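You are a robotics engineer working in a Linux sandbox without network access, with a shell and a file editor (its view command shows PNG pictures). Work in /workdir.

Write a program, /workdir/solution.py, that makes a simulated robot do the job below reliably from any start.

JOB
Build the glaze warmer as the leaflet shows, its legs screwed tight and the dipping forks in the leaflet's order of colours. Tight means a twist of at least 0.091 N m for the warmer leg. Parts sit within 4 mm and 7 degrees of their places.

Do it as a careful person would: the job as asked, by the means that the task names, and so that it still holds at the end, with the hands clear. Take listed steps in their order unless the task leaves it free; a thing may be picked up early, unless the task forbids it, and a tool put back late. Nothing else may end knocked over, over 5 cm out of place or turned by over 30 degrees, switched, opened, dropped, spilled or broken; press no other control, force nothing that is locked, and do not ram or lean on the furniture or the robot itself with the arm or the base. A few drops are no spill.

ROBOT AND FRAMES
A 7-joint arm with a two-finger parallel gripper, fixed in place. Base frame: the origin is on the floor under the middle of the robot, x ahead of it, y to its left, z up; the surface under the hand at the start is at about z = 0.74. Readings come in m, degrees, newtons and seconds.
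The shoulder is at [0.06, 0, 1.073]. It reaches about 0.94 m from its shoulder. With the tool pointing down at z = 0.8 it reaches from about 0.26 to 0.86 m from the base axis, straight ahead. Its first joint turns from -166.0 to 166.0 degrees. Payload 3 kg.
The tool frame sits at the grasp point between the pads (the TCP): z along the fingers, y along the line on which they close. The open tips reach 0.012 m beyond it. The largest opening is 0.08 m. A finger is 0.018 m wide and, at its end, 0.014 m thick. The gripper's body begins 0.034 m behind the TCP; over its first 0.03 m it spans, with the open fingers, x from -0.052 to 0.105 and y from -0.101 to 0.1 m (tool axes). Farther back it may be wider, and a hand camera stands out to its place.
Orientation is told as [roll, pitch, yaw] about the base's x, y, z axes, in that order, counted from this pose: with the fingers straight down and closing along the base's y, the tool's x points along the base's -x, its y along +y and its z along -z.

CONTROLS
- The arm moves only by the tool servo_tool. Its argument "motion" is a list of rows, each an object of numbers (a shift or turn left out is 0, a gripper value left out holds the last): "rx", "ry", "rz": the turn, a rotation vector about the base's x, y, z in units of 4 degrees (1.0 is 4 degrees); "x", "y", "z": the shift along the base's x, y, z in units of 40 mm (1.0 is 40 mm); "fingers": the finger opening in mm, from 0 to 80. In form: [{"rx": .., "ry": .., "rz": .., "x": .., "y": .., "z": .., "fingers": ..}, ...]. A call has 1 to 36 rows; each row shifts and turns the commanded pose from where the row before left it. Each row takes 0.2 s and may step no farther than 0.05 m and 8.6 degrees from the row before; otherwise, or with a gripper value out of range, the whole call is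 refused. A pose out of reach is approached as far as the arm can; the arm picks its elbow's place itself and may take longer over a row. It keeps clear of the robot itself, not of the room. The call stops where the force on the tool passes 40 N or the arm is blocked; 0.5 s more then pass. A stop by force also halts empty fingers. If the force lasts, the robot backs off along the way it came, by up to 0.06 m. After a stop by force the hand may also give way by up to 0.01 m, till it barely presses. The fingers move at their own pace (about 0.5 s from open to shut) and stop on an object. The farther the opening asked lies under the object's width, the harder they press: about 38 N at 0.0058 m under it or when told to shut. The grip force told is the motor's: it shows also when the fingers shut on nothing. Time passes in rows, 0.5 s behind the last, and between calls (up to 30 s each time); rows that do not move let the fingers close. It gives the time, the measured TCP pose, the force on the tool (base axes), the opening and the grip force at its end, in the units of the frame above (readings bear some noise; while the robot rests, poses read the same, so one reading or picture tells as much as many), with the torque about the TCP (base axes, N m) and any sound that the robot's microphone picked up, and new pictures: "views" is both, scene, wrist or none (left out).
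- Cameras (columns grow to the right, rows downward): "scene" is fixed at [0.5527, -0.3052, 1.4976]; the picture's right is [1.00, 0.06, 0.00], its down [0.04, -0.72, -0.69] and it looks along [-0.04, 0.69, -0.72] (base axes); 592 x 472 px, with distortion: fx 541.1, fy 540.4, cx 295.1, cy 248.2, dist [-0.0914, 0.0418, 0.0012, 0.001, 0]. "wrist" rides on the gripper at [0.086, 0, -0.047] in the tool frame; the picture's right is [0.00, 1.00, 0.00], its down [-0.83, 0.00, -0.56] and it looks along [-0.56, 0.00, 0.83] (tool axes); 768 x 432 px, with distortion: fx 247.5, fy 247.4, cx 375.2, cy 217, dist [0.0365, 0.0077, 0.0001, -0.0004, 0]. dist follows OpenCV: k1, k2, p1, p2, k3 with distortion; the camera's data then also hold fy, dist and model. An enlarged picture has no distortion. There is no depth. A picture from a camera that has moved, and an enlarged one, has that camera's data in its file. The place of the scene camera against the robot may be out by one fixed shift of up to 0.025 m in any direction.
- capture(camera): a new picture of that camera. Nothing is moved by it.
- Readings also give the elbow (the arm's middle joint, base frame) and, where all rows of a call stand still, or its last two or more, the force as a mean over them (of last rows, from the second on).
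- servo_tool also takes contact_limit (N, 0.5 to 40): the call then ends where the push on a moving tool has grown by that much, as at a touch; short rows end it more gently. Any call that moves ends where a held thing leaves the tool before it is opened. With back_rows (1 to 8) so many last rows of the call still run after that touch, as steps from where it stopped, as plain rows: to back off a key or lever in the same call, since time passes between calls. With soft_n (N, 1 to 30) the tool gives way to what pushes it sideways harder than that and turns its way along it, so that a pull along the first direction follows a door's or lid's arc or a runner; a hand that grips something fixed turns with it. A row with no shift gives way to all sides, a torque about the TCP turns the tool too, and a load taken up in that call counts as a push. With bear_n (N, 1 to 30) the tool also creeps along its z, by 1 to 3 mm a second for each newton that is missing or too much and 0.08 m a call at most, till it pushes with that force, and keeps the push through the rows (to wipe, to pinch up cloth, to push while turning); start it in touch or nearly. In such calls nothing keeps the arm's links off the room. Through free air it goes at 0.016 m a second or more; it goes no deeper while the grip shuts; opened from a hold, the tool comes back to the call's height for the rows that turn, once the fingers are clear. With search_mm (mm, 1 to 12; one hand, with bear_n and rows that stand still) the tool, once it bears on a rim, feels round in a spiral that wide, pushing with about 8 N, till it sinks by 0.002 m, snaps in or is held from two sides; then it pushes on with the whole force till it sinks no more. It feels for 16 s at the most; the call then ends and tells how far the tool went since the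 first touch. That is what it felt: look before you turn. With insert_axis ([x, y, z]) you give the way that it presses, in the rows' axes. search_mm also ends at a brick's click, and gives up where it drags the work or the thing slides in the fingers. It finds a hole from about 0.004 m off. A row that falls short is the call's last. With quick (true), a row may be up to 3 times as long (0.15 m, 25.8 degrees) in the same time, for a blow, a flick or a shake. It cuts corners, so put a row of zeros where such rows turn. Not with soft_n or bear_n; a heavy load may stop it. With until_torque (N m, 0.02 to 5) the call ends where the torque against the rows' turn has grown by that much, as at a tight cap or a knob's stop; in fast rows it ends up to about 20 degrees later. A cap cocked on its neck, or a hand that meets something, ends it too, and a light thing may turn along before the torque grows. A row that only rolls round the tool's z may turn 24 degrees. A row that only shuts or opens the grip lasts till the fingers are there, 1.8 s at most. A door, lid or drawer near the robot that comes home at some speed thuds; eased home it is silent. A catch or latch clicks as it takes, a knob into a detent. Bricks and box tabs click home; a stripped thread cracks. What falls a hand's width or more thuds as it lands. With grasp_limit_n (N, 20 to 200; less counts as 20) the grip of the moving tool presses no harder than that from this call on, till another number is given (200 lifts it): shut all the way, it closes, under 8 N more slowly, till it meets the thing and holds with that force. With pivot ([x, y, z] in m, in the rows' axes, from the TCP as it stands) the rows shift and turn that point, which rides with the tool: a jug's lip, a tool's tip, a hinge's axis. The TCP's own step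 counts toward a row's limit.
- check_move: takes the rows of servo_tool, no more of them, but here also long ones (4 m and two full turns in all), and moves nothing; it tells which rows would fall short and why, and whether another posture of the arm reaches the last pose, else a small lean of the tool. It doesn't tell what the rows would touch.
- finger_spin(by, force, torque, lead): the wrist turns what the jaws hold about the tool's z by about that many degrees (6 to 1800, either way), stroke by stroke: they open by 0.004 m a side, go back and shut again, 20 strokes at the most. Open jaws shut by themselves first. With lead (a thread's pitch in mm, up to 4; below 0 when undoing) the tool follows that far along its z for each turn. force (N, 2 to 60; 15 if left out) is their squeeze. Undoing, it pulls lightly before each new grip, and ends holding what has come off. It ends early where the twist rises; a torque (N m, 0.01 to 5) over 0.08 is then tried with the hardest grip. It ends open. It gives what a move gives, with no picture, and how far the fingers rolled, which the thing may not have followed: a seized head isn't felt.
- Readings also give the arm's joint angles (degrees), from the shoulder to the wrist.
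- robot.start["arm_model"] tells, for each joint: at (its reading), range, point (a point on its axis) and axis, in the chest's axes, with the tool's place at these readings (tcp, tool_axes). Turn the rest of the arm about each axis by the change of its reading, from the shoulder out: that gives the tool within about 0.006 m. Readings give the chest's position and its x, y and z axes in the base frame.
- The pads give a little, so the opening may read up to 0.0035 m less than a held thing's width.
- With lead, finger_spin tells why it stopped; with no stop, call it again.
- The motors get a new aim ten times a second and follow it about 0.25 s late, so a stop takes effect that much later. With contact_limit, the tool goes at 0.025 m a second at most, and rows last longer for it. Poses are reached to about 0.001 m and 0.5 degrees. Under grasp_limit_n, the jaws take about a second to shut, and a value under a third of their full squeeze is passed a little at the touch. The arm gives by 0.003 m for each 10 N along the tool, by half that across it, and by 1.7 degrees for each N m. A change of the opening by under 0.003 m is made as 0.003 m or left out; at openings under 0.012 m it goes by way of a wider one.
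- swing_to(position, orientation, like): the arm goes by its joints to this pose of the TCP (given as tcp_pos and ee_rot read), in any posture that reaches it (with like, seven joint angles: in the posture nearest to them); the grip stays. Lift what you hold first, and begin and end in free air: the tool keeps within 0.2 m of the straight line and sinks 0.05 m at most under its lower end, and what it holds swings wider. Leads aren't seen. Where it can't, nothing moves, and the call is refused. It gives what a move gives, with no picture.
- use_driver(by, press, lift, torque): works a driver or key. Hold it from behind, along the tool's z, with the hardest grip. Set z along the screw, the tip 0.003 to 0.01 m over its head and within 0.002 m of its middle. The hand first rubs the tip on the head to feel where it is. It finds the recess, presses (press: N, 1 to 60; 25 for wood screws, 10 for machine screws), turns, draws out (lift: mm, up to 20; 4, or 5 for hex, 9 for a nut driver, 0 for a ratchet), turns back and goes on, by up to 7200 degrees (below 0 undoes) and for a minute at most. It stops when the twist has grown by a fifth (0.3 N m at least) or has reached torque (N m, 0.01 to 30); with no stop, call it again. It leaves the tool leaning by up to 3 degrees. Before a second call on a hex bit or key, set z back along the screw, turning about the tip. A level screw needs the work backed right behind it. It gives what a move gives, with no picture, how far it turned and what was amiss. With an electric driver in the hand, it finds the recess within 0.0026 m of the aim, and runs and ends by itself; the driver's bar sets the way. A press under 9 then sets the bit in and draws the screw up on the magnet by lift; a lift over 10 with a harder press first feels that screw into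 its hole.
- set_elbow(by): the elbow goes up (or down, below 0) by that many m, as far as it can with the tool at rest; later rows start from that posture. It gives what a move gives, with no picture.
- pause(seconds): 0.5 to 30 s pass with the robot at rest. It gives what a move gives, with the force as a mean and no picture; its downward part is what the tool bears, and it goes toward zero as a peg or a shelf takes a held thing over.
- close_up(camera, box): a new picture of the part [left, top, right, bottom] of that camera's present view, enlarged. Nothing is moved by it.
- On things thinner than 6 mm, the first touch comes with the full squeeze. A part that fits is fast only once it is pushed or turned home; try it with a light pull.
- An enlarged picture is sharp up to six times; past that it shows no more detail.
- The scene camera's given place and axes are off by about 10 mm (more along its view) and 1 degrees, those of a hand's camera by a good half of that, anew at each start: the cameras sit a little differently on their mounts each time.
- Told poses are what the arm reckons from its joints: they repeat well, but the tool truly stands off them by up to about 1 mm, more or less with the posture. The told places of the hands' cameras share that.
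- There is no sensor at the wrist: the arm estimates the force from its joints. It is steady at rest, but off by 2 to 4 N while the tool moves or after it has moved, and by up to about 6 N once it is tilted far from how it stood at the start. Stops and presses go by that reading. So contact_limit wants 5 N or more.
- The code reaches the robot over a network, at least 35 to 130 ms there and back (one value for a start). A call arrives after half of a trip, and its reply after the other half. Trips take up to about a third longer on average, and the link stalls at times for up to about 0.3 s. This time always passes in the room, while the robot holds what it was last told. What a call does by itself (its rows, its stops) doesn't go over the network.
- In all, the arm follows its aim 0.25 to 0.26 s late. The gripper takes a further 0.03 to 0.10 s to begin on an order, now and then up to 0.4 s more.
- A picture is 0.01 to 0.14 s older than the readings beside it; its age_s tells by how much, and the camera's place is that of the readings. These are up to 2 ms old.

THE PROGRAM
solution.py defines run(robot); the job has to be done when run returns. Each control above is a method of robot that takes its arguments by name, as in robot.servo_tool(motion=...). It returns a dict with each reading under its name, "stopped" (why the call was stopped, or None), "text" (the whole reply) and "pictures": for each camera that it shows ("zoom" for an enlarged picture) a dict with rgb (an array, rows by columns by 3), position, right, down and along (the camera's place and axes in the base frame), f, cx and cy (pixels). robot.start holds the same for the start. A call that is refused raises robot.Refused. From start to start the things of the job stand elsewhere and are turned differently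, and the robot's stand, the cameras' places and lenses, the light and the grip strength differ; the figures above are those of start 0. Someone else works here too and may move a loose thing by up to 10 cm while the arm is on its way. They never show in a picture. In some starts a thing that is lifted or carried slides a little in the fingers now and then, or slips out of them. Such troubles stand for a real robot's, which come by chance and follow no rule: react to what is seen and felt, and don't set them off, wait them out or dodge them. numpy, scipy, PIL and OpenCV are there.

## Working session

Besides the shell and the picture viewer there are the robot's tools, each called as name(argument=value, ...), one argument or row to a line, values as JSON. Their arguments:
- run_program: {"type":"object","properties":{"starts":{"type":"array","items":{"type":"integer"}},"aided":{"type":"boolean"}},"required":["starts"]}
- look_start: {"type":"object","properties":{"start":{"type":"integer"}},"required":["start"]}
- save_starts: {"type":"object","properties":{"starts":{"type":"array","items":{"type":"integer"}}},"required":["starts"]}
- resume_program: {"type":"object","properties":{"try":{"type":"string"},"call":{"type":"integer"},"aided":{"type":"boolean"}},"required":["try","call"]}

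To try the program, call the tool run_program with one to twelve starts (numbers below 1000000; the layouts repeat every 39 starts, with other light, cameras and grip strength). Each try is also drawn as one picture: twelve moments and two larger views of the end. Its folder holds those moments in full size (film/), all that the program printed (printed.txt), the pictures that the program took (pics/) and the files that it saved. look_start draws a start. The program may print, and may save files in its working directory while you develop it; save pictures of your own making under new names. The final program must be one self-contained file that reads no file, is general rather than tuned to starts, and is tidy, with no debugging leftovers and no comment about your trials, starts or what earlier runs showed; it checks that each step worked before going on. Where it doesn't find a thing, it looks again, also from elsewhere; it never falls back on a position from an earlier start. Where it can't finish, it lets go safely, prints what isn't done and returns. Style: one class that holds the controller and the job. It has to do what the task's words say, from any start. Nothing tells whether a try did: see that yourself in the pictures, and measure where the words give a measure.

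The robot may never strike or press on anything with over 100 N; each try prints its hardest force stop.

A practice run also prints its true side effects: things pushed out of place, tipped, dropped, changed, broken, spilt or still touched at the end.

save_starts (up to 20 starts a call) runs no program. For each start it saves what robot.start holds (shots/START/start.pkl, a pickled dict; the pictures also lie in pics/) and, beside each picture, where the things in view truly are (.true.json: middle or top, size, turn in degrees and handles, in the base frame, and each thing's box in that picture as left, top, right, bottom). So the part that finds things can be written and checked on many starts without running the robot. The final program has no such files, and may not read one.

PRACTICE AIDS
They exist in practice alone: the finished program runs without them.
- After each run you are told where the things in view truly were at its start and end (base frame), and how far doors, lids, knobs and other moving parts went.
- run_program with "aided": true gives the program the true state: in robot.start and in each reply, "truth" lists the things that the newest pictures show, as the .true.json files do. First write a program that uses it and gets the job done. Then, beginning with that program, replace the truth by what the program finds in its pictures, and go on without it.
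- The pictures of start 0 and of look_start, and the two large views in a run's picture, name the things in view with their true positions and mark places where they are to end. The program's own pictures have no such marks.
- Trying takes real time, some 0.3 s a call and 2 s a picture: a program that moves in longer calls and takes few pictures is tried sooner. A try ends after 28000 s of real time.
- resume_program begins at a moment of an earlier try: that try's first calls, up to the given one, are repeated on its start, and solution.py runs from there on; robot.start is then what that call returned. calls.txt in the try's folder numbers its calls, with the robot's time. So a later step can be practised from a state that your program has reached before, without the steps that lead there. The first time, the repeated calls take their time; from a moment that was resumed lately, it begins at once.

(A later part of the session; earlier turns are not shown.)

run_program(
  starts=[15,16,17,18,19,20,21,22,23,25,26,27],
)

```text
start 15: the program ran to its end; ended at 920 s after 354 calls; force stops 0; side effects: none; picture: runs/021_start15/film.png
truly, at the start (base frame, m): warmer base middle [0.387, 0.348, 0.758], turned -46.0 degrees; candle holder middle [0.227, 0.699, 0.759], turned 136.0 degrees; tealight middle [0.283, 0.476, 0.758], turned 136.0 degrees; wind screen middle [0.137, 0.637, 0.766], turned 152.0 degrees; top plate middle [0.31, 0.627, 0.766], turned -46.0 degrees; glaze pot middle [0.772, 0.216, 0.775], turned 132.0 degrees; glaze pot lid middle [0.515, 0.423, 0.765], turned 150.0 degrees; dip cup middle [0.567, 0.243, 0.767], turned 49.0 degrees; dip cup middle [0.658, 0.127, 0.767], turned -68.0 degrees; blue dipping fork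 middle [0.553, 0.101, 0.811], turned -46.0 degrees; green dipping fork middle [0.49, 0.165, 0.811], turned -46.0 degrees; yellow dipping fork middle [0.585, 0.069, 0.811], turned -46.0 degrees; pink dipping fork middle [0.522, 0.133, 0.811], turned -46.0 degrees; warmer leg middle [0.112, 0.55, 0.798], turned -46.0 degrees; warmer leg middle [0.143, 0.518, 0.798], turned -46.0 degrees; warmer leg middle [0.175, 0.486, 0.798], turned -46.0 degrees
truly, at the end (base frame, m): warmer base middle [0.387, 0.347, 0.758], turned -45.0 degrees; top plate middle [0.361, 0.373, 0.829], turned -46.0 degrees; glaze pot middle [0.33, 0.406, 0.842], turned -46.0 degrees; glaze pot lid middle [0.348, 0.389, 0.877], turned 134.0 degrees; dip cup middle [0.426, 0.26, 0.776], turned -27.0 degrees; dip cup middle [0.474, 0.307, 0.776], turned -63.0 degrees; blue dipping fork middle [0.373, 0.301, 0.83], turned -1.0 degrees; green dipping fork middle [0.392, 0.321, 0.83], turned -1.0 degrees; yellow dipping fork middle [0.413, 0.34, 0.83], turned -10.0 degrees; pink dipping fork middle [0.433, 0.36, 0.83], turned -22.0 degrees; warmer leg middle [0.287, 0.386, 0.799], turned 15.0 degrees; warmer leg middle [0.348, 0.325, 0.799], turned -9.0 degrees; warmer leg middle [0.409, 0.386, 0.799], turned -10.0 degrees; beech work board middle [0.427, 0.387, 0.745], turned -46.0 degrees; fork block middle [0.537, 0.117, 0.781], turned -46.0 degrees; leg block middle [0.16, 0.502, 0.758], turned -45.0 degrees

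start 16: the program ran to its end; ended at 1018 s after 390 calls; force stops 0; side effects: none; picture: runs/021_start16/film.png
truly, at the start (base frame, m): warmer base middle [0.428, 0.385, 0.758], turned -45.0 degrees; candle holder middle [0.301, 0.529, 0.759], turned -127.0 degrees; tealight middle [0.228, 0.725, 0.758], turned 171.0 degrees; wind screen middle [0.198, 0.651, 0.766], turned -45.0 degrees; top plate middle [0.348, 0.663, 0.766], turned -45.0 degrees; glaze pot middle [0.746, 0.242, 0.775], turned 132.0 degrees; glaze pot lid middle [0.451, 0.54, 0.765], turned 135.0 degrees; dip cup middle [0.675, 0.346, 0.767], turned 68.0 degrees; dip cup middle [0.608, 0.294, 0.767], turned 152.0 degrees; blue dipping fork middle [0.596, 0.14, 0.811], turned -45.0 degrees; green dipping fork middle [0.532, 0.203, 0.811], turned -45.0 degrees; yellow dipping fork middle [0.628, 0.108, 0.811], turned -45.0 degrees; pink dipping fork middle [0.564, 0.171, 0.811], turned -45.0 degrees; warmer leg middle [0.15, 0.585, 0.798], turned -45.0 degrees; warmer leg middle [0.182, 0.553, 0.798], turned -45.0 degrees; warmer leg middle [0.214, 0.521, 0.798], turned -45.0 degrees
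truly, at the end (base frame, m): warmer base middle [0.427, 0.385, 0.758], turned -45.0 degrees; wind screen middle [0.388, 0.423, 0.782], turned -81.0 degrees; top plate middle [0.401, 0.411, 0.829], turned -45.0 degrees; glaze pot middle [0.37, 0.443, 0.842], turned -44.0 degrees; glaze pot lid middle [0.388, 0.425, 0.877], turned -20.0 degrees; dip cup middle [0.515, 0.346, 0.776], turned 7.0 degrees; dip cup middle [0.467, 0.299, 0.776], turned 71.0 degrees; blue dipping fork middle [0.413, 0.339, 0.83], turned -1.0 degrees; green dipping fork middle [0.433, 0.359, 0.83], turned 0.0 degrees; yellow dipping fork middle [0.453, 0.379, 0.83], turned -10.0 degrees; pink dipping fork middle [0.473, 0.399, 0.83], turned -20.0 degrees; warmer leg middle [0.327, 0.423, 0.799], turned 12.0 degrees; warmer leg middle [0.388, 0.484, 0.799], turned -3.0 degrees; warmer leg middle [0.388, 0.363, 0.799], turned -9.0 degrees; warmer leg middle [0.449, 0.424, 0.799], turned -11.0 degrees; beech work board middle [0.467, 0.424, 0.745], turned -45.0 degrees
#272 lid could not be reached for something in the way (lift 0 way 0) | Trying again, as the lid could not be reached for something in the way.

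start 17: the program ran to its end; ended at 957 s after 369 calls; force stops 0; side effects: none; picture: runs/021_start17/film.png
truly, at the start (base frame, m): warmer base middle [0.381, 0.423, 0.758], turned -44.0 degrees; candle holder middle [0.261, 0.573, 0.759], turned -44.0 degrees; tealight middle [0.226, 0.623, 0.758], turned 118.0 degrees; wind screen middle [0.123, 0.71, 0.766], turned -147.0 degrees; top plate middle [0.295, 0.7, 0.766], turned -44.0 degrees; glaze pot middle [0.731, 0.327, 0.775], turned 143.0 degrees; glaze pot lid middle [0.436, 0.571, 0.765], turned -146.0 degrees; dip cup middle [0.587, 0.3, 0.767], turned 73.0 degrees; dip cup middle [0.69, 0.191, 0.767], turned 21.0 degrees; blue dipping fork middle [0.553, 0.181, 0.811], turned -44.0 degrees; green dipping fork middle [0.488, 0.243, 0.811], turned -44.0 degrees; yellow dipping fork middle [0.585, 0.149, 0.811], turned -44.0 degrees; pink dipping fork middle [0.521, 0.212, 0.811], turned -44.0 degrees; warmer leg middle [0.099, 0.618, 0.798], turned -44.0 degrees; warmer leg middle [0.132, 0.587, 0.798], turned -44.0 degrees; warmer leg middle [0.164, 0.555, 0.798], turned -44.0 degrees
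truly, at the end (base frame, m): warmer base middle [0.38, 0.422, 0.758], turned -44.0 degrees; top plate middle [0.354, 0.447, 0.829], turned -44.0 degrees; glaze pot middle [0.322, 0.479, 0.842], turned -44.0 degrees; glaze pot lid middle [0.341, 0.461, 0.877], turned 69.0 degrees; dip cup middle [0.422, 0.336, 0.776], turned 10.0 degrees; dip cup middle [0.47, 0.385, 0.776], turned 17.0 degrees; blue dipping fork middle [0.366, 0.376, 0.83], turned 1.0 degrees; green dipping fork middle [0.386, 0.395, 0.83], turned 2.0 degrees; yellow dipping fork middle [0.406, 0.416, 0.83], turned -19.0 degrees; pink dipping fork middle [0.426, 0.435, 0.83], turned -19.0 degrees; warmer leg middle [0.28, 0.459, 0.799], turned 15.0 degrees; warmer leg middle [0.339, 0.521, 0.799], turned -11.0 degrees; warmer leg middle [0.342, 0.399, 0.799], turned -18.0 degrees; warmer leg middle [0.401, 0.462, 0.799], turned -20.0 degrees; beech work board middle [0.419, 0.463, 0.745], turned -44.0 degrees; fork block middle [0.537, 0.196, 0.781], turned -44.0 degrees
#148 holder is not where it was (lift 0 way 0) | Trying again, as the holder is not where it was.

start 18: the program ran to its end; ended at 985 s after 371 calls; force stops 0; side effects: none; picture: runs/021_start18/film.png
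truly, at the start (base frame, m): warmer base middle [0.454, 0.336, 0.758], turned -46.0 degrees; candle holder middle [0.34, 0.512, 0.759], turned -169.0 degrees; tealight middle [0.29, 0.708, 0.758], turned 150.0 degrees; wind screen middle [0.26, 0.568, 0.766], turned -69.0 degrees; top plate middle [0.38, 0.616, 0.766], turned -46.0 degrees; glaze pot middle [0.826, 0.223, 0.775], turned -66.0 degrees; glaze pot lid middle [0.571, 0.422, 0.765], turned 167.0 degrees; dip cup middle [0.667, 0.178, 0.767], turned -44.0 degrees; dip cup middle [0.724, 0.118, 0.767], turned 99.0 degrees; blue dipping fork middle [0.616, 0.087, 0.811], turned -46.0 degrees; green dipping fork middle [0.554, 0.152, 0.811], turned -46.0 degrees; yellow dipping fork middle [0.647, 0.054, 0.811], turned -46.0 degrees; pink dipping fork middle [0.585, 0.119, 0.811], turned -46.0 degrees; warmer leg middle [0.181, 0.542, 0.798], turned -46.0 degrees; warmer leg middle [0.212, 0.51, 0.798], turned -46.0 degrees; warmer leg middle [0.243, 0.477, 0.798], turned -46.0 degrees
truly, at the end (base frame, m): warmer base middle [0.453, 0.335, 0.758], turned -46.0 degrees; top plate middle [0.428, 0.36, 0.829], turned -47.0 degrees; glaze pot middle [0.398, 0.392, 0.842], turned -46.0 degrees; glaze pot lid middle [0.416, 0.374, 0.877], turned 32.0 degrees; dip cup middle [0.491, 0.247, 0.776], turned -89.0 degrees; dip cup middle [0.54, 0.294, 0.776], turned 103.0 degrees; blue dipping fork middle [0.438, 0.287, 0.83], turned 5.0 degrees; green dipping fork middle [0.458, 0.307, 0.83], turned -3.0 degrees; yellow dipping fork middle [0.478, 0.327, 0.83], turned -14.0 degrees; pink dipping fork middle [0.499, 0.346, 0.83], turned -12.0 degrees; warmer leg middle [0.354, 0.376, 0.799], turned 7.0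 degrees; warmer leg middle [0.416, 0.435, 0.799], turned -7.0 degrees; warmer leg middle [0.414, 0.314, 0.799], turned -22.0 degrees; warmer leg middle [0.476, 0.373, 0.799], turned -20.0 degrees; beech work board middle [0.494, 0.374, 0.745], turned -46.0 degrees; fork block middle [0.601, 0.102, 0.781], turned -46.0 degrees
#315 yellow fork slipped out of the fingers (lift 90 way 0) | Trying again, as the yellow fork slipped out of the fingers.

start 19: the program ran to its end; ended at 1051 s after 419 calls; force stops 0; side effects: none; picture: runs/021_start19/film.png
truly, at the start (base frame, m): warmer base middle [0.499, 0.385, 0.758], turned -45.0 degrees; candle holder middle [0.382, 0.537, 0.759], turned -45.0 degrees; tealight middle [0.327, 0.593, 0.758], turned -45.0 degrees; wind screen middle [0.297, 0.747, 0.766], turned -107.0 degrees; top plate middle [0.419, 0.663, 0.766], turned -45.0 degrees; glaze pot middle [0.775, 0.322, 0.775], turned 94.0 degrees; glaze pot lid middle [0.614, 0.461, 0.765], turned -16.0 degrees; dip cup middle [0.642, 0.257, 0.767], turned 146.0 degrees; dip cup middle [0.746, 0.194, 0.767], turned -45.0 degrees; blue dipping fork middle [0.666, 0.14, 0.811], turned -45.0 degrees; green dipping fork middle [0.603, 0.203, 0.811], turned -45.0 degrees; yellow dipping fork middle [0.698, 0.108, 0.811], turned -45.0 degrees; pink dipping fork middle [0.635, 0.171, 0.811], turned -45.0 degrees; warmer leg middle [0.221, 0.585, 0.798], turned -45.0 degrees; warmer leg middle [0.253, 0.553, 0.798], turned -45.0 degrees; warmer leg middle [0.285, 0.521, 0.798], turned -45.0 degrees
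truly, at the end (base frame, m): warmer base middle [0.499, 0.384, 0.758], turned -45.0 degrees; top plate middle [0.473, 0.409, 0.829], turned -46.0 degrees; glaze pot middle [0.442, 0.441, 0.842], turned -46.0 degrees; glaze pot lid middle [0.459, 0.423, 0.877], turned -151.0 degrees; dip cup middle [0.539, 0.297, 0.776], turned 91.0 degrees; dip cup middle [0.587, 0.345, 0.776], turned -60.0 degrees; blue dipping fork middle [0.484, 0.337, 0.83], turned -1.0 degrees; green dipping fork middle [0.503, 0.357, 0.83], turned -10.0 degrees; yellow dipping fork middle [0.524, 0.376, 0.83], turned -20.0 degrees; pink dipping fork middle [0.544, 0.396, 0.83], turned -20.0 degrees; warmer leg middle [0.399, 0.423, 0.799], turned 25.0 degrees; warmer leg middle [0.459, 0.484, 0.799], turned -23.0 degrees; warmer leg middle [0.46, 0.362, 0.799], turned -15.0 degrees; warmer leg middle [0.52, 0.423, 0.799], turned -17.0 degrees; beech work board middle [0.538, 0.424, 0.745], turned -45.0 degrees; fork block middle [0.651, 0.155, 0.781], turned -45.0 degrees
Trying again, as the base is not where it was. | Trying again, as the base is not where it was. | Trying again, as the base is not where it was.

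start 20: the program ran to its end; ended at 256 s after 132 calls; force stops 0; side effects: none; picture: runs/021_start20/film.png
truly, at the start (base frame, m): warmer base middle [0.424, 0.323, 0.758], turned -46.0 degrees; candle holder middle [0.31, 0.477, 0.759], turned -46.0 degrees; tealight middle [0.224, 0.561, 0.758], turned -129.0 degrees; wind screen middle [0.236, 0.667, 0.766], turned -98.0 degrees; top plate middle [0.349, 0.602, 0.766], turned -46.0 degrees; glaze pot middle [0.763, 0.203, 0.775], turned -116.0 degrees; glaze pot lid middle [0.538, 0.429, 0.765], turned 146.0 degrees; dip cup middle [0.684, 0.292, 0.767], turned 107.0 degrees; dip cup middle [0.645, 0.132, 0.767], turned -163.0 degrees; blue dipping fork middle [0.587, 0.074, 0.811], turned -46.0 degrees; green dipping fork middle [0.525, 0.139, 0.811], turned -46.0 degrees; yellow dipping fork middle [0.619, 0.042, 0.811], turned -46.0 degrees; pink dipping fork middle [0.556, 0.107, 0.811], turned -46.0 degrees; warmer leg middle [0.15, 0.528, 0.798], turned -46.0 degrees; warmer leg middle [0.181, 0.496, 0.798], turned -46.0 degrees; warmer leg middle [0.212, 0.463, 0.798], turned -46.0 degrees
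truly, at the end (base frame, m): warmer base middle [0.424, 0.323, 0.758], turned -46.0 degrees; candle holder middle [0.31, 0.477, 0.759], turned -46.0 degrees; tealight middle [0.224, 0.561, 0.758], turned -129.0 degrees; wind screen middle [0.236, 0.667, 0.766], turned -98.0 degrees; top plate middle [0.349, 0.602, 0.766], turned -46.0 degrees; glaze pot middle [0.763, 0.203, 0.775], turned -116.0 degrees; glaze pot lid middle [0.538, 0.429, 0.765], turned 146.0 degrees; dip cup middle [0.684, 0.292, 0.767], turned 107.0 degrees; dip cup middle [0.645, 0.132, 0.767], turned -163.0 degrees; blue dipping fork middle [0.587, 0.074, 0.811], turned -46.0 degrees; green dipping fork middle [0.525, 0.139, 0.811], turned -46.0 degrees; yellow dipping fork middle [0.619, 0.042, 0.811], turned -46.0 degrees; pink dipping fork middle [0.556, 0.107, 0.811], turned -46.0 degrees; warmer leg middle [0.15, 0.528, 0.798], turned -46.0 degrees; warmer leg middle [0.181, 0.496, 0.798], turned -46.0 degrees; warmer leg middle [0.212, 0.463, 0.798], turned -46.0 degrees
#35 leg slipped out of the fingers (lift 22 way 213) | Trying again, as the leg slipped out of the fingers. | #44 leg is not where it was (lift 0 way 0) | Trying again, as the leg is not where it was. | #65 leg is not where it was (lift 0 way 0) | Trying again, as the leg is not where it was. | #86 leg is not where it was (lift 0 way 0) | Trying again, as the leg is not where it was. | #107 leg is not where it was (lift 0 way 0) | Trying again, as the leg is not where it was. | #128 leg is not where it was (lift 0 way 0) | Stopped, as the leg is not where it was. Not done: leg, leg, leg, leg, holder, tealight, screen, plate, cup, cup, pot, lid, blue fork, green fork, yellow fork, pink fork.

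start 21: the program ran to its end; ended at 990 s after 390 calls; force stops 0; side effects: none; picture: runs/021_start21/film.png
truly, at the start (base frame, m): warmer base middle [0.569, 0.315, 0.758], turned -45.0 degrees; candle holder middle [0.453, 0.467, 0.759], turned -45.0 degrees; tealight middle [0.245, 0.55, 0.758], turned -132.0 degrees; wind screen middle [0.339, 0.58, 0.766], turned -45.0 degrees; top plate middle [0.489, 0.593, 0.766], turned -45.0 degrees; glaze pot middle [0.898, 0.158, 0.775], turned -40.0 degrees; glaze pot lid middle [0.689, 0.372, 0.765], turned 44.0 degrees; dip cup middle [0.77, 0.207, 0.767], turned 131.0 degrees; dip cup middle [0.795, 0.101, 0.767], turned 42.0 degrees; blue dipping fork middle [0.737, 0.069, 0.811], turned -45.0 degrees; green dipping fork middle [0.674, 0.133, 0.811], turned -45.0 degrees; yellow dipping fork middle [0.769, 0.037, 0.811], turned -45.0 degrees; pink dipping fork middle [0.705, 0.101, 0.811], turned -45.0 degrees; warmer leg middle [0.292, 0.514, 0.798], turned -45.0 degrees; warmer leg middle [0.324, 0.483, 0.798], turned -45.0 degrees; warmer leg middle [0.355, 0.451, 0.798], turned -45.0 degrees
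truly, at the end (base frame, m): warmer base middle [0.569, 0.314, 0.758], turned -45.0 degrees; wind screen middle [0.529, 0.354, 0.782], turned -60.0 degrees; top plate middle [0.543, 0.34, 0.829], turned -45.0 degrees; glaze pot middle [0.512, 0.371, 0.842], turned -44.0 degrees; glaze pot lid middle [0.531, 0.354, 0.877], turned -91.0 degrees; dip cup middle [0.608, 0.226, 0.776], turned 46.0 degrees; dip cup middle [0.657, 0.274, 0.776], turned 166.0 degrees; blue dipping fork middle [0.555, 0.268, 0.83], turned 9.0 degrees; green dipping fork middle [0.575, 0.289, 0.83], turned -20.0 degrees; yellow dipping fork middle [0.595, 0.308, 0.83], turned -20.0 degrees; pink dipping fork middle [0.614, 0.328, 0.83], turned -10.0 degrees; warmer leg middle [0.469, 0.353, 0.799], turned 12.0 degrees; warmer leg middle [0.53, 0.414, 0.799], turned -17.0 degrees; warmer leg middle [0.53, 0.292, 0.799], turned -30.0 degrees; warmer leg middle [0.591, 0.353, 0.799], turned -26.0 degrees; beech work board middle [0.608, 0.353, 0.745], turned -45.0 degrees
#152 holder slipped out of the fingers (lift 103 way 0) | Trying again, as the holder slipped out of the fingers. | #161 holder is not where it was (lift 0 way 0) | Trying again, as the holder is not where it was.

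start 22: the program ran to its end; ended at 932 s after 358 calls; force stops 0; side effects: none; picture: runs/021_start22/film.png
truly, at the start (base frame, m): warmer base middle [0.499, 0.456, 0.758], turned -45.0 degrees; candle holder middle [0.382, 0.608, 0.759], turned -45.0 degrees; tealight middle [0.332, 0.648, 0.758], turned 43.0 degrees; wind screen middle [0.242, 0.758, 0.766], turned -22.0 degrees; top plate middle [0.419, 0.734, 0.766], turned -45.0 degrees; glaze pot middle [0.764, 0.399, 0.775], turned -9.0 degrees; glaze pot lid middle [0.658, 0.502, 0.765], turned -45.0 degrees; dip cup middle [0.675, 0.336, 0.767], turned -45.0 degrees; dip cup middle [0.735, 0.245, 0.767], turned -78.0 degrees; blue dipping fork middle [0.666, 0.21, 0.811], turned -45.0 degrees; green dipping fork middle [0.603, 0.274, 0.811], turned -45.0 degrees; yellow dipping fork middle [0.698, 0.179, 0.811], turned -45.0 degrees; pink dipping fork middle [0.635, 0.242, 0.811], turned -45.0 degrees; warmer leg middle [0.221, 0.656, 0.798], turned -45.0 degrees; warmer leg middle [0.253, 0.624, 0.798], turned -45.0 degrees; warmer leg middle [0.285, 0.592, 0.798], turned -45.0 degrees
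truly, at the end (base frame, m): warmer base middle [0.498, 0.455, 0.758], turned -45.0 degrees; top plate middle [0.472, 0.48, 0.829], turned -45.0 degrees; glaze pot middle [0.443, 0.511, 0.842], turned -45.0 degrees; glaze pot lid middle [0.46, 0.494, 0.877], turned -31.0 degrees; dip cup middle [0.538, 0.367, 0.776], turned 170.0 degrees; dip cup middle [0.586, 0.416, 0.776], turned -102.0 degrees; blue dipping fork middle [0.483, 0.408, 0.83], turned -1.0 degrees; green dipping fork middle [0.504, 0.427, 0.83], turned 0.0 degrees; yellow dipping fork middle [0.524, 0.448, 0.83], turned -20.0 degrees; pink dipping fork middle [0.543, 0.467, 0.83], turned -21.0 degrees; warmer leg middle [0.398, 0.493, 0.799], turned 12.0 degrees; warmer leg middle [0.458, 0.554, 0.799], turned 0.0 degrees; warmer leg middle [0.459, 0.433, 0.799], turned -8.0 degrees; warmer leg middle [0.52, 0.494, 0.799], turned -9.0 degrees; beech work board middle [0.538, 0.495, 0.745], turned -45.0 degrees; fork block middle [0.651, 0.226, 0.781], turned -45.0 degrees

start 23: the program ran to its end; ended at 1007 s after 396 calls; force stops 0; side effects: none; picture: runs/021_start23/film.png
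truly, at the start (base frame, m): warmer base middle [0.569, 0.315, 0.758], turned -45.0 degrees; candle holder middle [0.453, 0.467, 0.759], turned -45.0 degrees; tealight middle [0.397, 0.522, 0.758], turned -45.0 degrees; wind screen middle [0.301, 0.601, 0.766], turned 57.0 degrees; top plate middle [0.489, 0.593, 0.766], turned -45.0 degrees; glaze pot middle [0.873, 0.216, 0.775], turned -45.0 degrees; glaze pot lid middle [0.681, 0.398, 0.765], turned 153.0 degrees; dip cup middle [0.766, 0.214, 0.767], turned -134.0 degrees; dip cup middle [0.804, 0.103, 0.767], turned 20.0 degrees; blue dipping fork middle [0.737, 0.069, 0.811], turned -45.0 degrees; green dipping fork middle [0.674, 0.133, 0.811], turned -45.0 degrees; yellow dipping fork middle [0.769, 0.037, 0.811], turned -45.0 degrees; pink dipping fork middle [0.705, 0.101, 0.811], turned -45.0 degrees; warmer leg middle [0.292, 0.514, 0.798], turned -45.0 degrees; warmer leg middle [0.324, 0.483, 0.798], turned -45.0 degrees; warmer leg middle [0.355, 0.451, 0.798], turned -45.0 degrees
truly, at the end (base frame, m): warmer base middle [0.568, 0.314, 0.758], turned -45.0 degrees; top plate middle [0.542, 0.339, 0.829], turned -44.0 degrees; glaze pot middle [0.511, 0.371, 0.842], turned -44.0 degrees; glaze pot lid middle [0.53, 0.353, 0.877], turned 8.0 degrees; dip cup middle [0.608, 0.227, 0.776], turned 141.0 degrees; dip cup middle [0.656, 0.274, 0.776], turned 6.0 degrees; blue dipping fork middle [0.555, 0.267, 0.83], turned 1.0 degrees; green dipping fork middle [0.575, 0.288, 0.83], turned -20.0 degrees; yellow dipping fork middle [0.595, 0.307, 0.83], turned -20.0 degrees; pink dipping fork middle [0.613, 0.328, 0.83], turned -9.0 degrees; warmer leg middle [0.468, 0.352, 0.799], turned 10.0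 degrees; warmer leg middle [0.529, 0.291, 0.799], turned -26.0 degrees; warmer leg middle [0.59, 0.353, 0.799], turned -42.0 degrees; beech work board middle [0.608, 0.353, 0.745], turned -45.0 degrees; fork block middle [0.721, 0.085, 0.781], turned -45.0 degrees; leg block middle [0.339, 0.466, 0.758], turned -45.0 degrees
#163 tealight is not where it was (lift 0 way 0) | Trying again, as the tealight is not where it was. | #260 cup slid [-2.  1.  2.] [-1.  1.  0.] sh0.68 lift 31 way 228

start 25: the program ran to its end; ended at 929 s after 352 calls; force stops 0; side effects: none; picture: runs/021_start25/film.png
truly, at the start (base frame, m): warmer base middle [0.418, 0.38, 0.758], turned -45.0 degrees; candle holder middle [0.303, 0.544, 0.759], turned -7.0 degrees; tealight middle [0.248, 0.588, 0.758], turned -45.0 degrees; wind screen middle [0.202, 0.711, 0.766], turned 48.0 degrees; top plate middle [0.34, 0.658, 0.766], turned -45.0 degrees; glaze pot middle [0.744, 0.291, 0.775], turned -47.0 degrees; glaze pot lid middle [0.474, 0.561, 0.765], turned 130.0 degrees; dip cup middle [0.594, 0.258, 0.767], turned -45.0 degrees; dip cup middle [0.677, 0.18, 0.767], turned -131.0 degrees; blue dipping fork middle [0.584, 0.133, 0.811], turned -45.0 degrees; green dipping fork middle [0.521, 0.197, 0.811], turned -45.0 degrees; yellow dipping fork middle [0.616, 0.101, 0.811], turned -45.0 degrees; pink dipping fork middle [0.553, 0.165, 0.811], turned -45.0 degrees; warmer leg middle [0.142, 0.581, 0.798], turned -45.0 degrees; warmer leg middle [0.174, 0.549, 0.798], turned -45.0 degrees; warmer leg middle [0.205, 0.517, 0.798], turned -45.0 degrees
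truly, at the end (base frame, m): warmer base middle [0.418, 0.379, 0.758], turned -45.0 degrees; wind screen middle [0.379, 0.418, 0.782], turned 13.0 degrees; top plate middle [0.392, 0.404, 0.829], turned -46.0 degrees; glaze pot middle [0.362, 0.435, 0.842], turned -46.0 degrees; glaze pot lid middle [0.379, 0.418, 0.877], turned 105.0 degrees; dip cup middle [0.457, 0.292, 0.776], turned 170.0 degrees; dip cup middle [0.506, 0.338, 0.776], turned -136.0 degrees; blue dipping fork middle [0.403, 0.332, 0.83], turned -2.0 degrees; green dipping fork middle [0.423, 0.351, 0.83], turned -2.0 degrees; yellow dipping fork middle [0.443, 0.371, 0.83], turned -8.0 degrees; pink dipping fork middle [0.463, 0.39, 0.83], turned -22.0 degrees; warmer leg middle [0.319, 0.418, 0.799], turned 13.0 degrees; warmer leg middle [0.38, 0.479, 0.799], turned -19.0 degrees; warmer leg middle [0.379, 0.357, 0.799], turned -11.0 degrees; warmer leg middle [0.44, 0.418, 0.799], turned -11.0 degrees; beech work board middle [0.457, 0.418, 0.745], turned -45.0 degrees
#317 search yellow fork

start 26: the program ran to its end; ended at 962 s after 362 calls; force stops 0; side effects: none; picture: runs/021_start26/film.png
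truly, at the start (base frame, m): warmer base middle [0.467, 0.347, 0.758], turned -46.0 degrees; candle holder middle [0.352, 0.501, 0.759], turned -46.0 degrees; tealight middle [0.298, 0.556, 0.758], turned -46.0 degrees; wind screen middle [0.218, 0.654, 0.766], turned 19.0 degrees; top plate middle [0.391, 0.626, 0.766], turned -46.0 degrees; glaze pot middle [0.77, 0.271, 0.775], turned 158.0 degrees; glaze pot lid middle [0.551, 0.472, 0.765], turned -121.0 degrees; dip cup middle [0.643, 0.225, 0.767], turned -46.0 degrees; dip cup middle [0.738, 0.115, 0.767], turned 20.0 degrees; blue dipping fork middle [0.632, 0.1, 0.811], turned -46.0 degrees; green dipping fork middle [0.569, 0.164, 0.811], turned -46.0 degrees; yellow dipping fork middle [0.664, 0.067, 0.811], turned -46.0 degrees; pink dipping fork middle [0.601, 0.132, 0.811], turned -46.0 degrees; warmer leg middle [0.192, 0.55, 0.798], turned -46.0 degrees; warmer leg middle [0.224, 0.518, 0.798], turned -46.0 degrees; warmer leg middle [0.255, 0.486, 0.798], turned -46.0 degrees
truly, at the end (base frame, m): warmer base middle [0.467, 0.346, 0.758], turned -45.0 degrees; top plate middle [0.441, 0.372, 0.829], turned -45.0 degrees; glaze pot middle [0.409, 0.403, 0.842], turned -44.0 degrees; glaze pot lid middle [0.428, 0.386, 0.877], turned 88.0 degrees; dip cup middle [0.506, 0.259, 0.776], turned 159.0 degrees; dip cup middle [0.555, 0.307, 0.776], turned -48.0 degrees; blue dipping fork middle [0.453, 0.3, 0.83], turned 3.0 degrees; green dipping fork middle [0.473, 0.32, 0.83], turned -11.0 degrees; yellow dipping fork middle [0.493, 0.34, 0.83], turned -11.0 degrees; pink dipping fork middle [0.512, 0.36, 0.83], turned -11.0 degrees; warmer leg middle [0.367, 0.385, 0.799], turned 3.0 degrees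; warmer leg middle [0.428, 0.324, 0.799], turned -17.0 degrees; warmer leg middle [0.489, 0.385, 0.799], turned -17.0 degrees; beech work board middle [0.507, 0.386, 0.745], turned -46.0 degrees; fork block middle [0.617, 0.117, 0.781], turned -46.0 degrees; warmer leaflet middle [0.652, 0.627, 0.873], turned -46.0 degrees
#125 leg slid [-18.  -0.  16.] [ -1. -16.   0.] sh0.86 lift 7 way 223 | #307 green fork slid [ 1.  2. 10.] [0. 0. 0.] sh0.98 lift 81 way 2 | #323 yellow fork slid [ 0.  1. 10.] [0. 0. 0.] sh0.98 lift 79 way 1

start 27: the program ran to its end; ended at 958 s after 354 calls; force stops 0; side effects: none; picture: runs/021_start27/film.png
truly, at the start (base frame, m): warmer base middle [0.534, 0.421, 0.758], turned -45.0 degrees; candle holder middle [0.375, 0.621, 0.759], turned -8.0 degrees; tealight middle [0.365, 0.775, 0.758], turned -14.0 degrees; wind screen middle [0.278, 0.713, 0.766], turned 45.0 degrees; top plate middle [0.454, 0.699, 0.766], turned -45.0 degrees; glaze pot middle [0.878, 0.342, 0.775], turned 150.0 degrees; glaze pot lid middle [0.656, 0.508, 0.765], turned 36.0 degrees; dip cup middle [0.755, 0.313, 0.767], turned 73.0 degrees; dip cup middle [0.817, 0.17, 0.767], turned -149.0 degrees; blue dipping fork middle [0.702, 0.175, 0.811], turned -45.0 degrees; green dipping fork middle [0.638, 0.239, 0.811], turned -45.0 degrees; yellow dipping fork middle [0.734, 0.143, 0.811], turned -45.0 degrees; pink dipping fork middle [0.67, 0.207, 0.811], turned -45.0 degrees; warmer leg middle [0.256, 0.62, 0.798], turned -45.0 degrees; warmer leg middle [0.288, 0.589, 0.798], turned -45.0 degrees; warmer leg middle [0.32, 0.557, 0.798], turned -45.0 degrees
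truly, at the end (base frame, m): warmer base middle [0.534, 0.419, 0.758], turned -45.0 degrees; tealight middle [0.493, 0.457, 0.777], turned -68.0 degrees; wind screen middle [0.494, 0.457, 0.782], turned 21.0 degrees; top plate middle [0.508, 0.443, 0.829], turned -45.0 degrees; glaze pot middle [0.878, 0.342, 0.775], turned 150.0 degrees; glaze pot lid middle [0.656, 0.508, 0.765], turned 36.0 degrees; dip cup middle [0.72, 0.345, 0.767], turned 42.0 degrees; dip cup middle [0.818, 0.17, 0.767], turned -149.0 degrees; blue dipping fork middle [0.702, 0.175, 0.811], turned -45.0 degrees; green dipping fork middle [0.638, 0.239, 0.811], turned -45.0 degrees; yellow dipping fork middle [0.734, 0.143, 0.811], turned -45.0 degrees; pink dipping fork middle [0.67, 0.207, 0.811], turned -45.0 degrees; warmer leg middle [0.434, 0.457, 0.799], turned 22.0 degrees; warmer leg middle [0.494, 0.518, 0.799], turned -24.0 degrees; warmer leg middle [0.495, 0.397, 0.799], turned -31.0 degrees; warmer leg middle [0.555, 0.458, 0.799], turned -32.0 degrees
Trying again, as the base is not where it was. | #238 cup slid [ 4. -0. -1.] [1. 0. 0.] sh0.96 lift 25 way 3 | Trying again, as the base is not where it was. | Trying again, as the base is not where it was. | Trying again, as the base is not where it was. | #327 cup slipped out of the fingers (lift 33 way 71) | Trying again, as the cup slipped out of the fingers. | Stopped, as the base is not where it was. Not done: cup, cup, pot, lid, blue fork, green fork, yellow fork, pink fork.
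```

```bash
cd /workdir; ls; ls dev runs; wc -l dev/p*.py; cat dev/mk.sh dev/lg.sh dev/ed.py
```

```text
dev
pics
runs
shots
solution.py
start0
dev:
bak2
corr0.npy
ed.py
f1.py
f2.py
final.py
g1.py
lg.sh
lib0.py
m1.py
m2.py
m3.py
m4.py
m5.py
m6.py
m7.py
m_scene_0.png
m_scene_12.png
m_scene_24.png
m_scene_36.png
m_wrist_0.png
m_wrist_15.png
m_wrist_30.png
mk.sh
mont.py
off1.py
p1_head.py
p2_see.py
p3_move.py
p4_dev.py
sheet.py
slides.py
snap.py
sol_keep.py
spins.py
t.png
t2.png
truth.py
vis0.py
x1.py

runs:
002_start1
004_start0
005_start0
006_start0
007_start0
008_start0
008_start1
008_start24
008_start3
008_start7
008_start9
009_start0
010_start0
011_start0
012_start0
013_start0
013_start9
014_start0
014_start1
014_start2
014_start3
015_start0
015_start4
015_start6
016_start10
016_start11
016_start12
016_start13
016_start14
016_start29
016_start37
016_start4
016_start5
016_start7
016_start8
016_start9
017_start9
018_start9
019_start9
020_start10
020_start37
020_start5
020_start9
021_start15
021_start16
021_start17
021_start18
021_start19
021_start20
021_start21
021_start22
021_start23
021_start25
021_start26
021_start27
  433 dev/p1_head.py
  320 dev/p2_see.py
  559 dev/p3_move.py
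  101 dev/p4_dev.py
 1413 total
#!/bin/bash
cd /workdir/dev; cat p1_head.py p2_see.py p3_move.py > final.py; if [ "$1" = final ]; then cp final.py ../solution.py; else cat final.py p4_dev.py $1 > ../solution.py; fi; python3 -c "exec(open('/workdir/solution.py').read())" && wc -l ../solution.py
#!/bin/bash
# lg.sh dir [from-pattern] : condensed log
grep -v '^   #.*close_up' /workdir/runs/$1/log.txt | sed -n "/${2:-FIT leg}/,\$p" | grep -v '#.* {} ->.*w[0-9.]*$' | grep -v "TEXT mean force.*strokes: 1$" | sed 's/STOP stopped in row \([0-9]*\): the force on the tool changed.*/TOUCH\1/; s/ T\[[^]]*\]//; s/servo_tool/sv/; s/contact_limit/cl/; s/  */ /g' | grep -v 'finger_spin.*w[0-9.]*$' | cut -c1-${3:-200}
import re
class F:
    def __init__(s,p): s.p='/workdir/dev/'+p; s.s=open(s.p).read()
    def __enter__(s): return s
    def __exit__(s,t,*a):
        if t is None: open(s.p,'w').write(s.s)
    def rep(s,a,b,n=1):
        assert s.s.count(a)>=1 and (n==0 or s.s.count(a)==n),(s.s.count(a),a)
        s.s=s.s.replace(a,b)
    def method(s,name,new):
        m=re.search(r'    def '+name+r'\(.*?(?=\n    def |\n    @|\n    # ----|\n\n\ndef |\Z)',s.s,re.S); assert m,name
        s.s=s.s[:m.start()]+(new.strip('\n')+'\n' if new.strip() else '')+s.s[m.end()+(0 if new.strip() else 1):]
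    def func(s,name,new):
        m=re.search(r'^def '+name+r'\(.*?(?=\n\n\n|\Z)',s.s,re.S|re.M); assert m,name
        s.s=s.s[:m.start()]+new.strip('\n')+s.s[m.end():]
```

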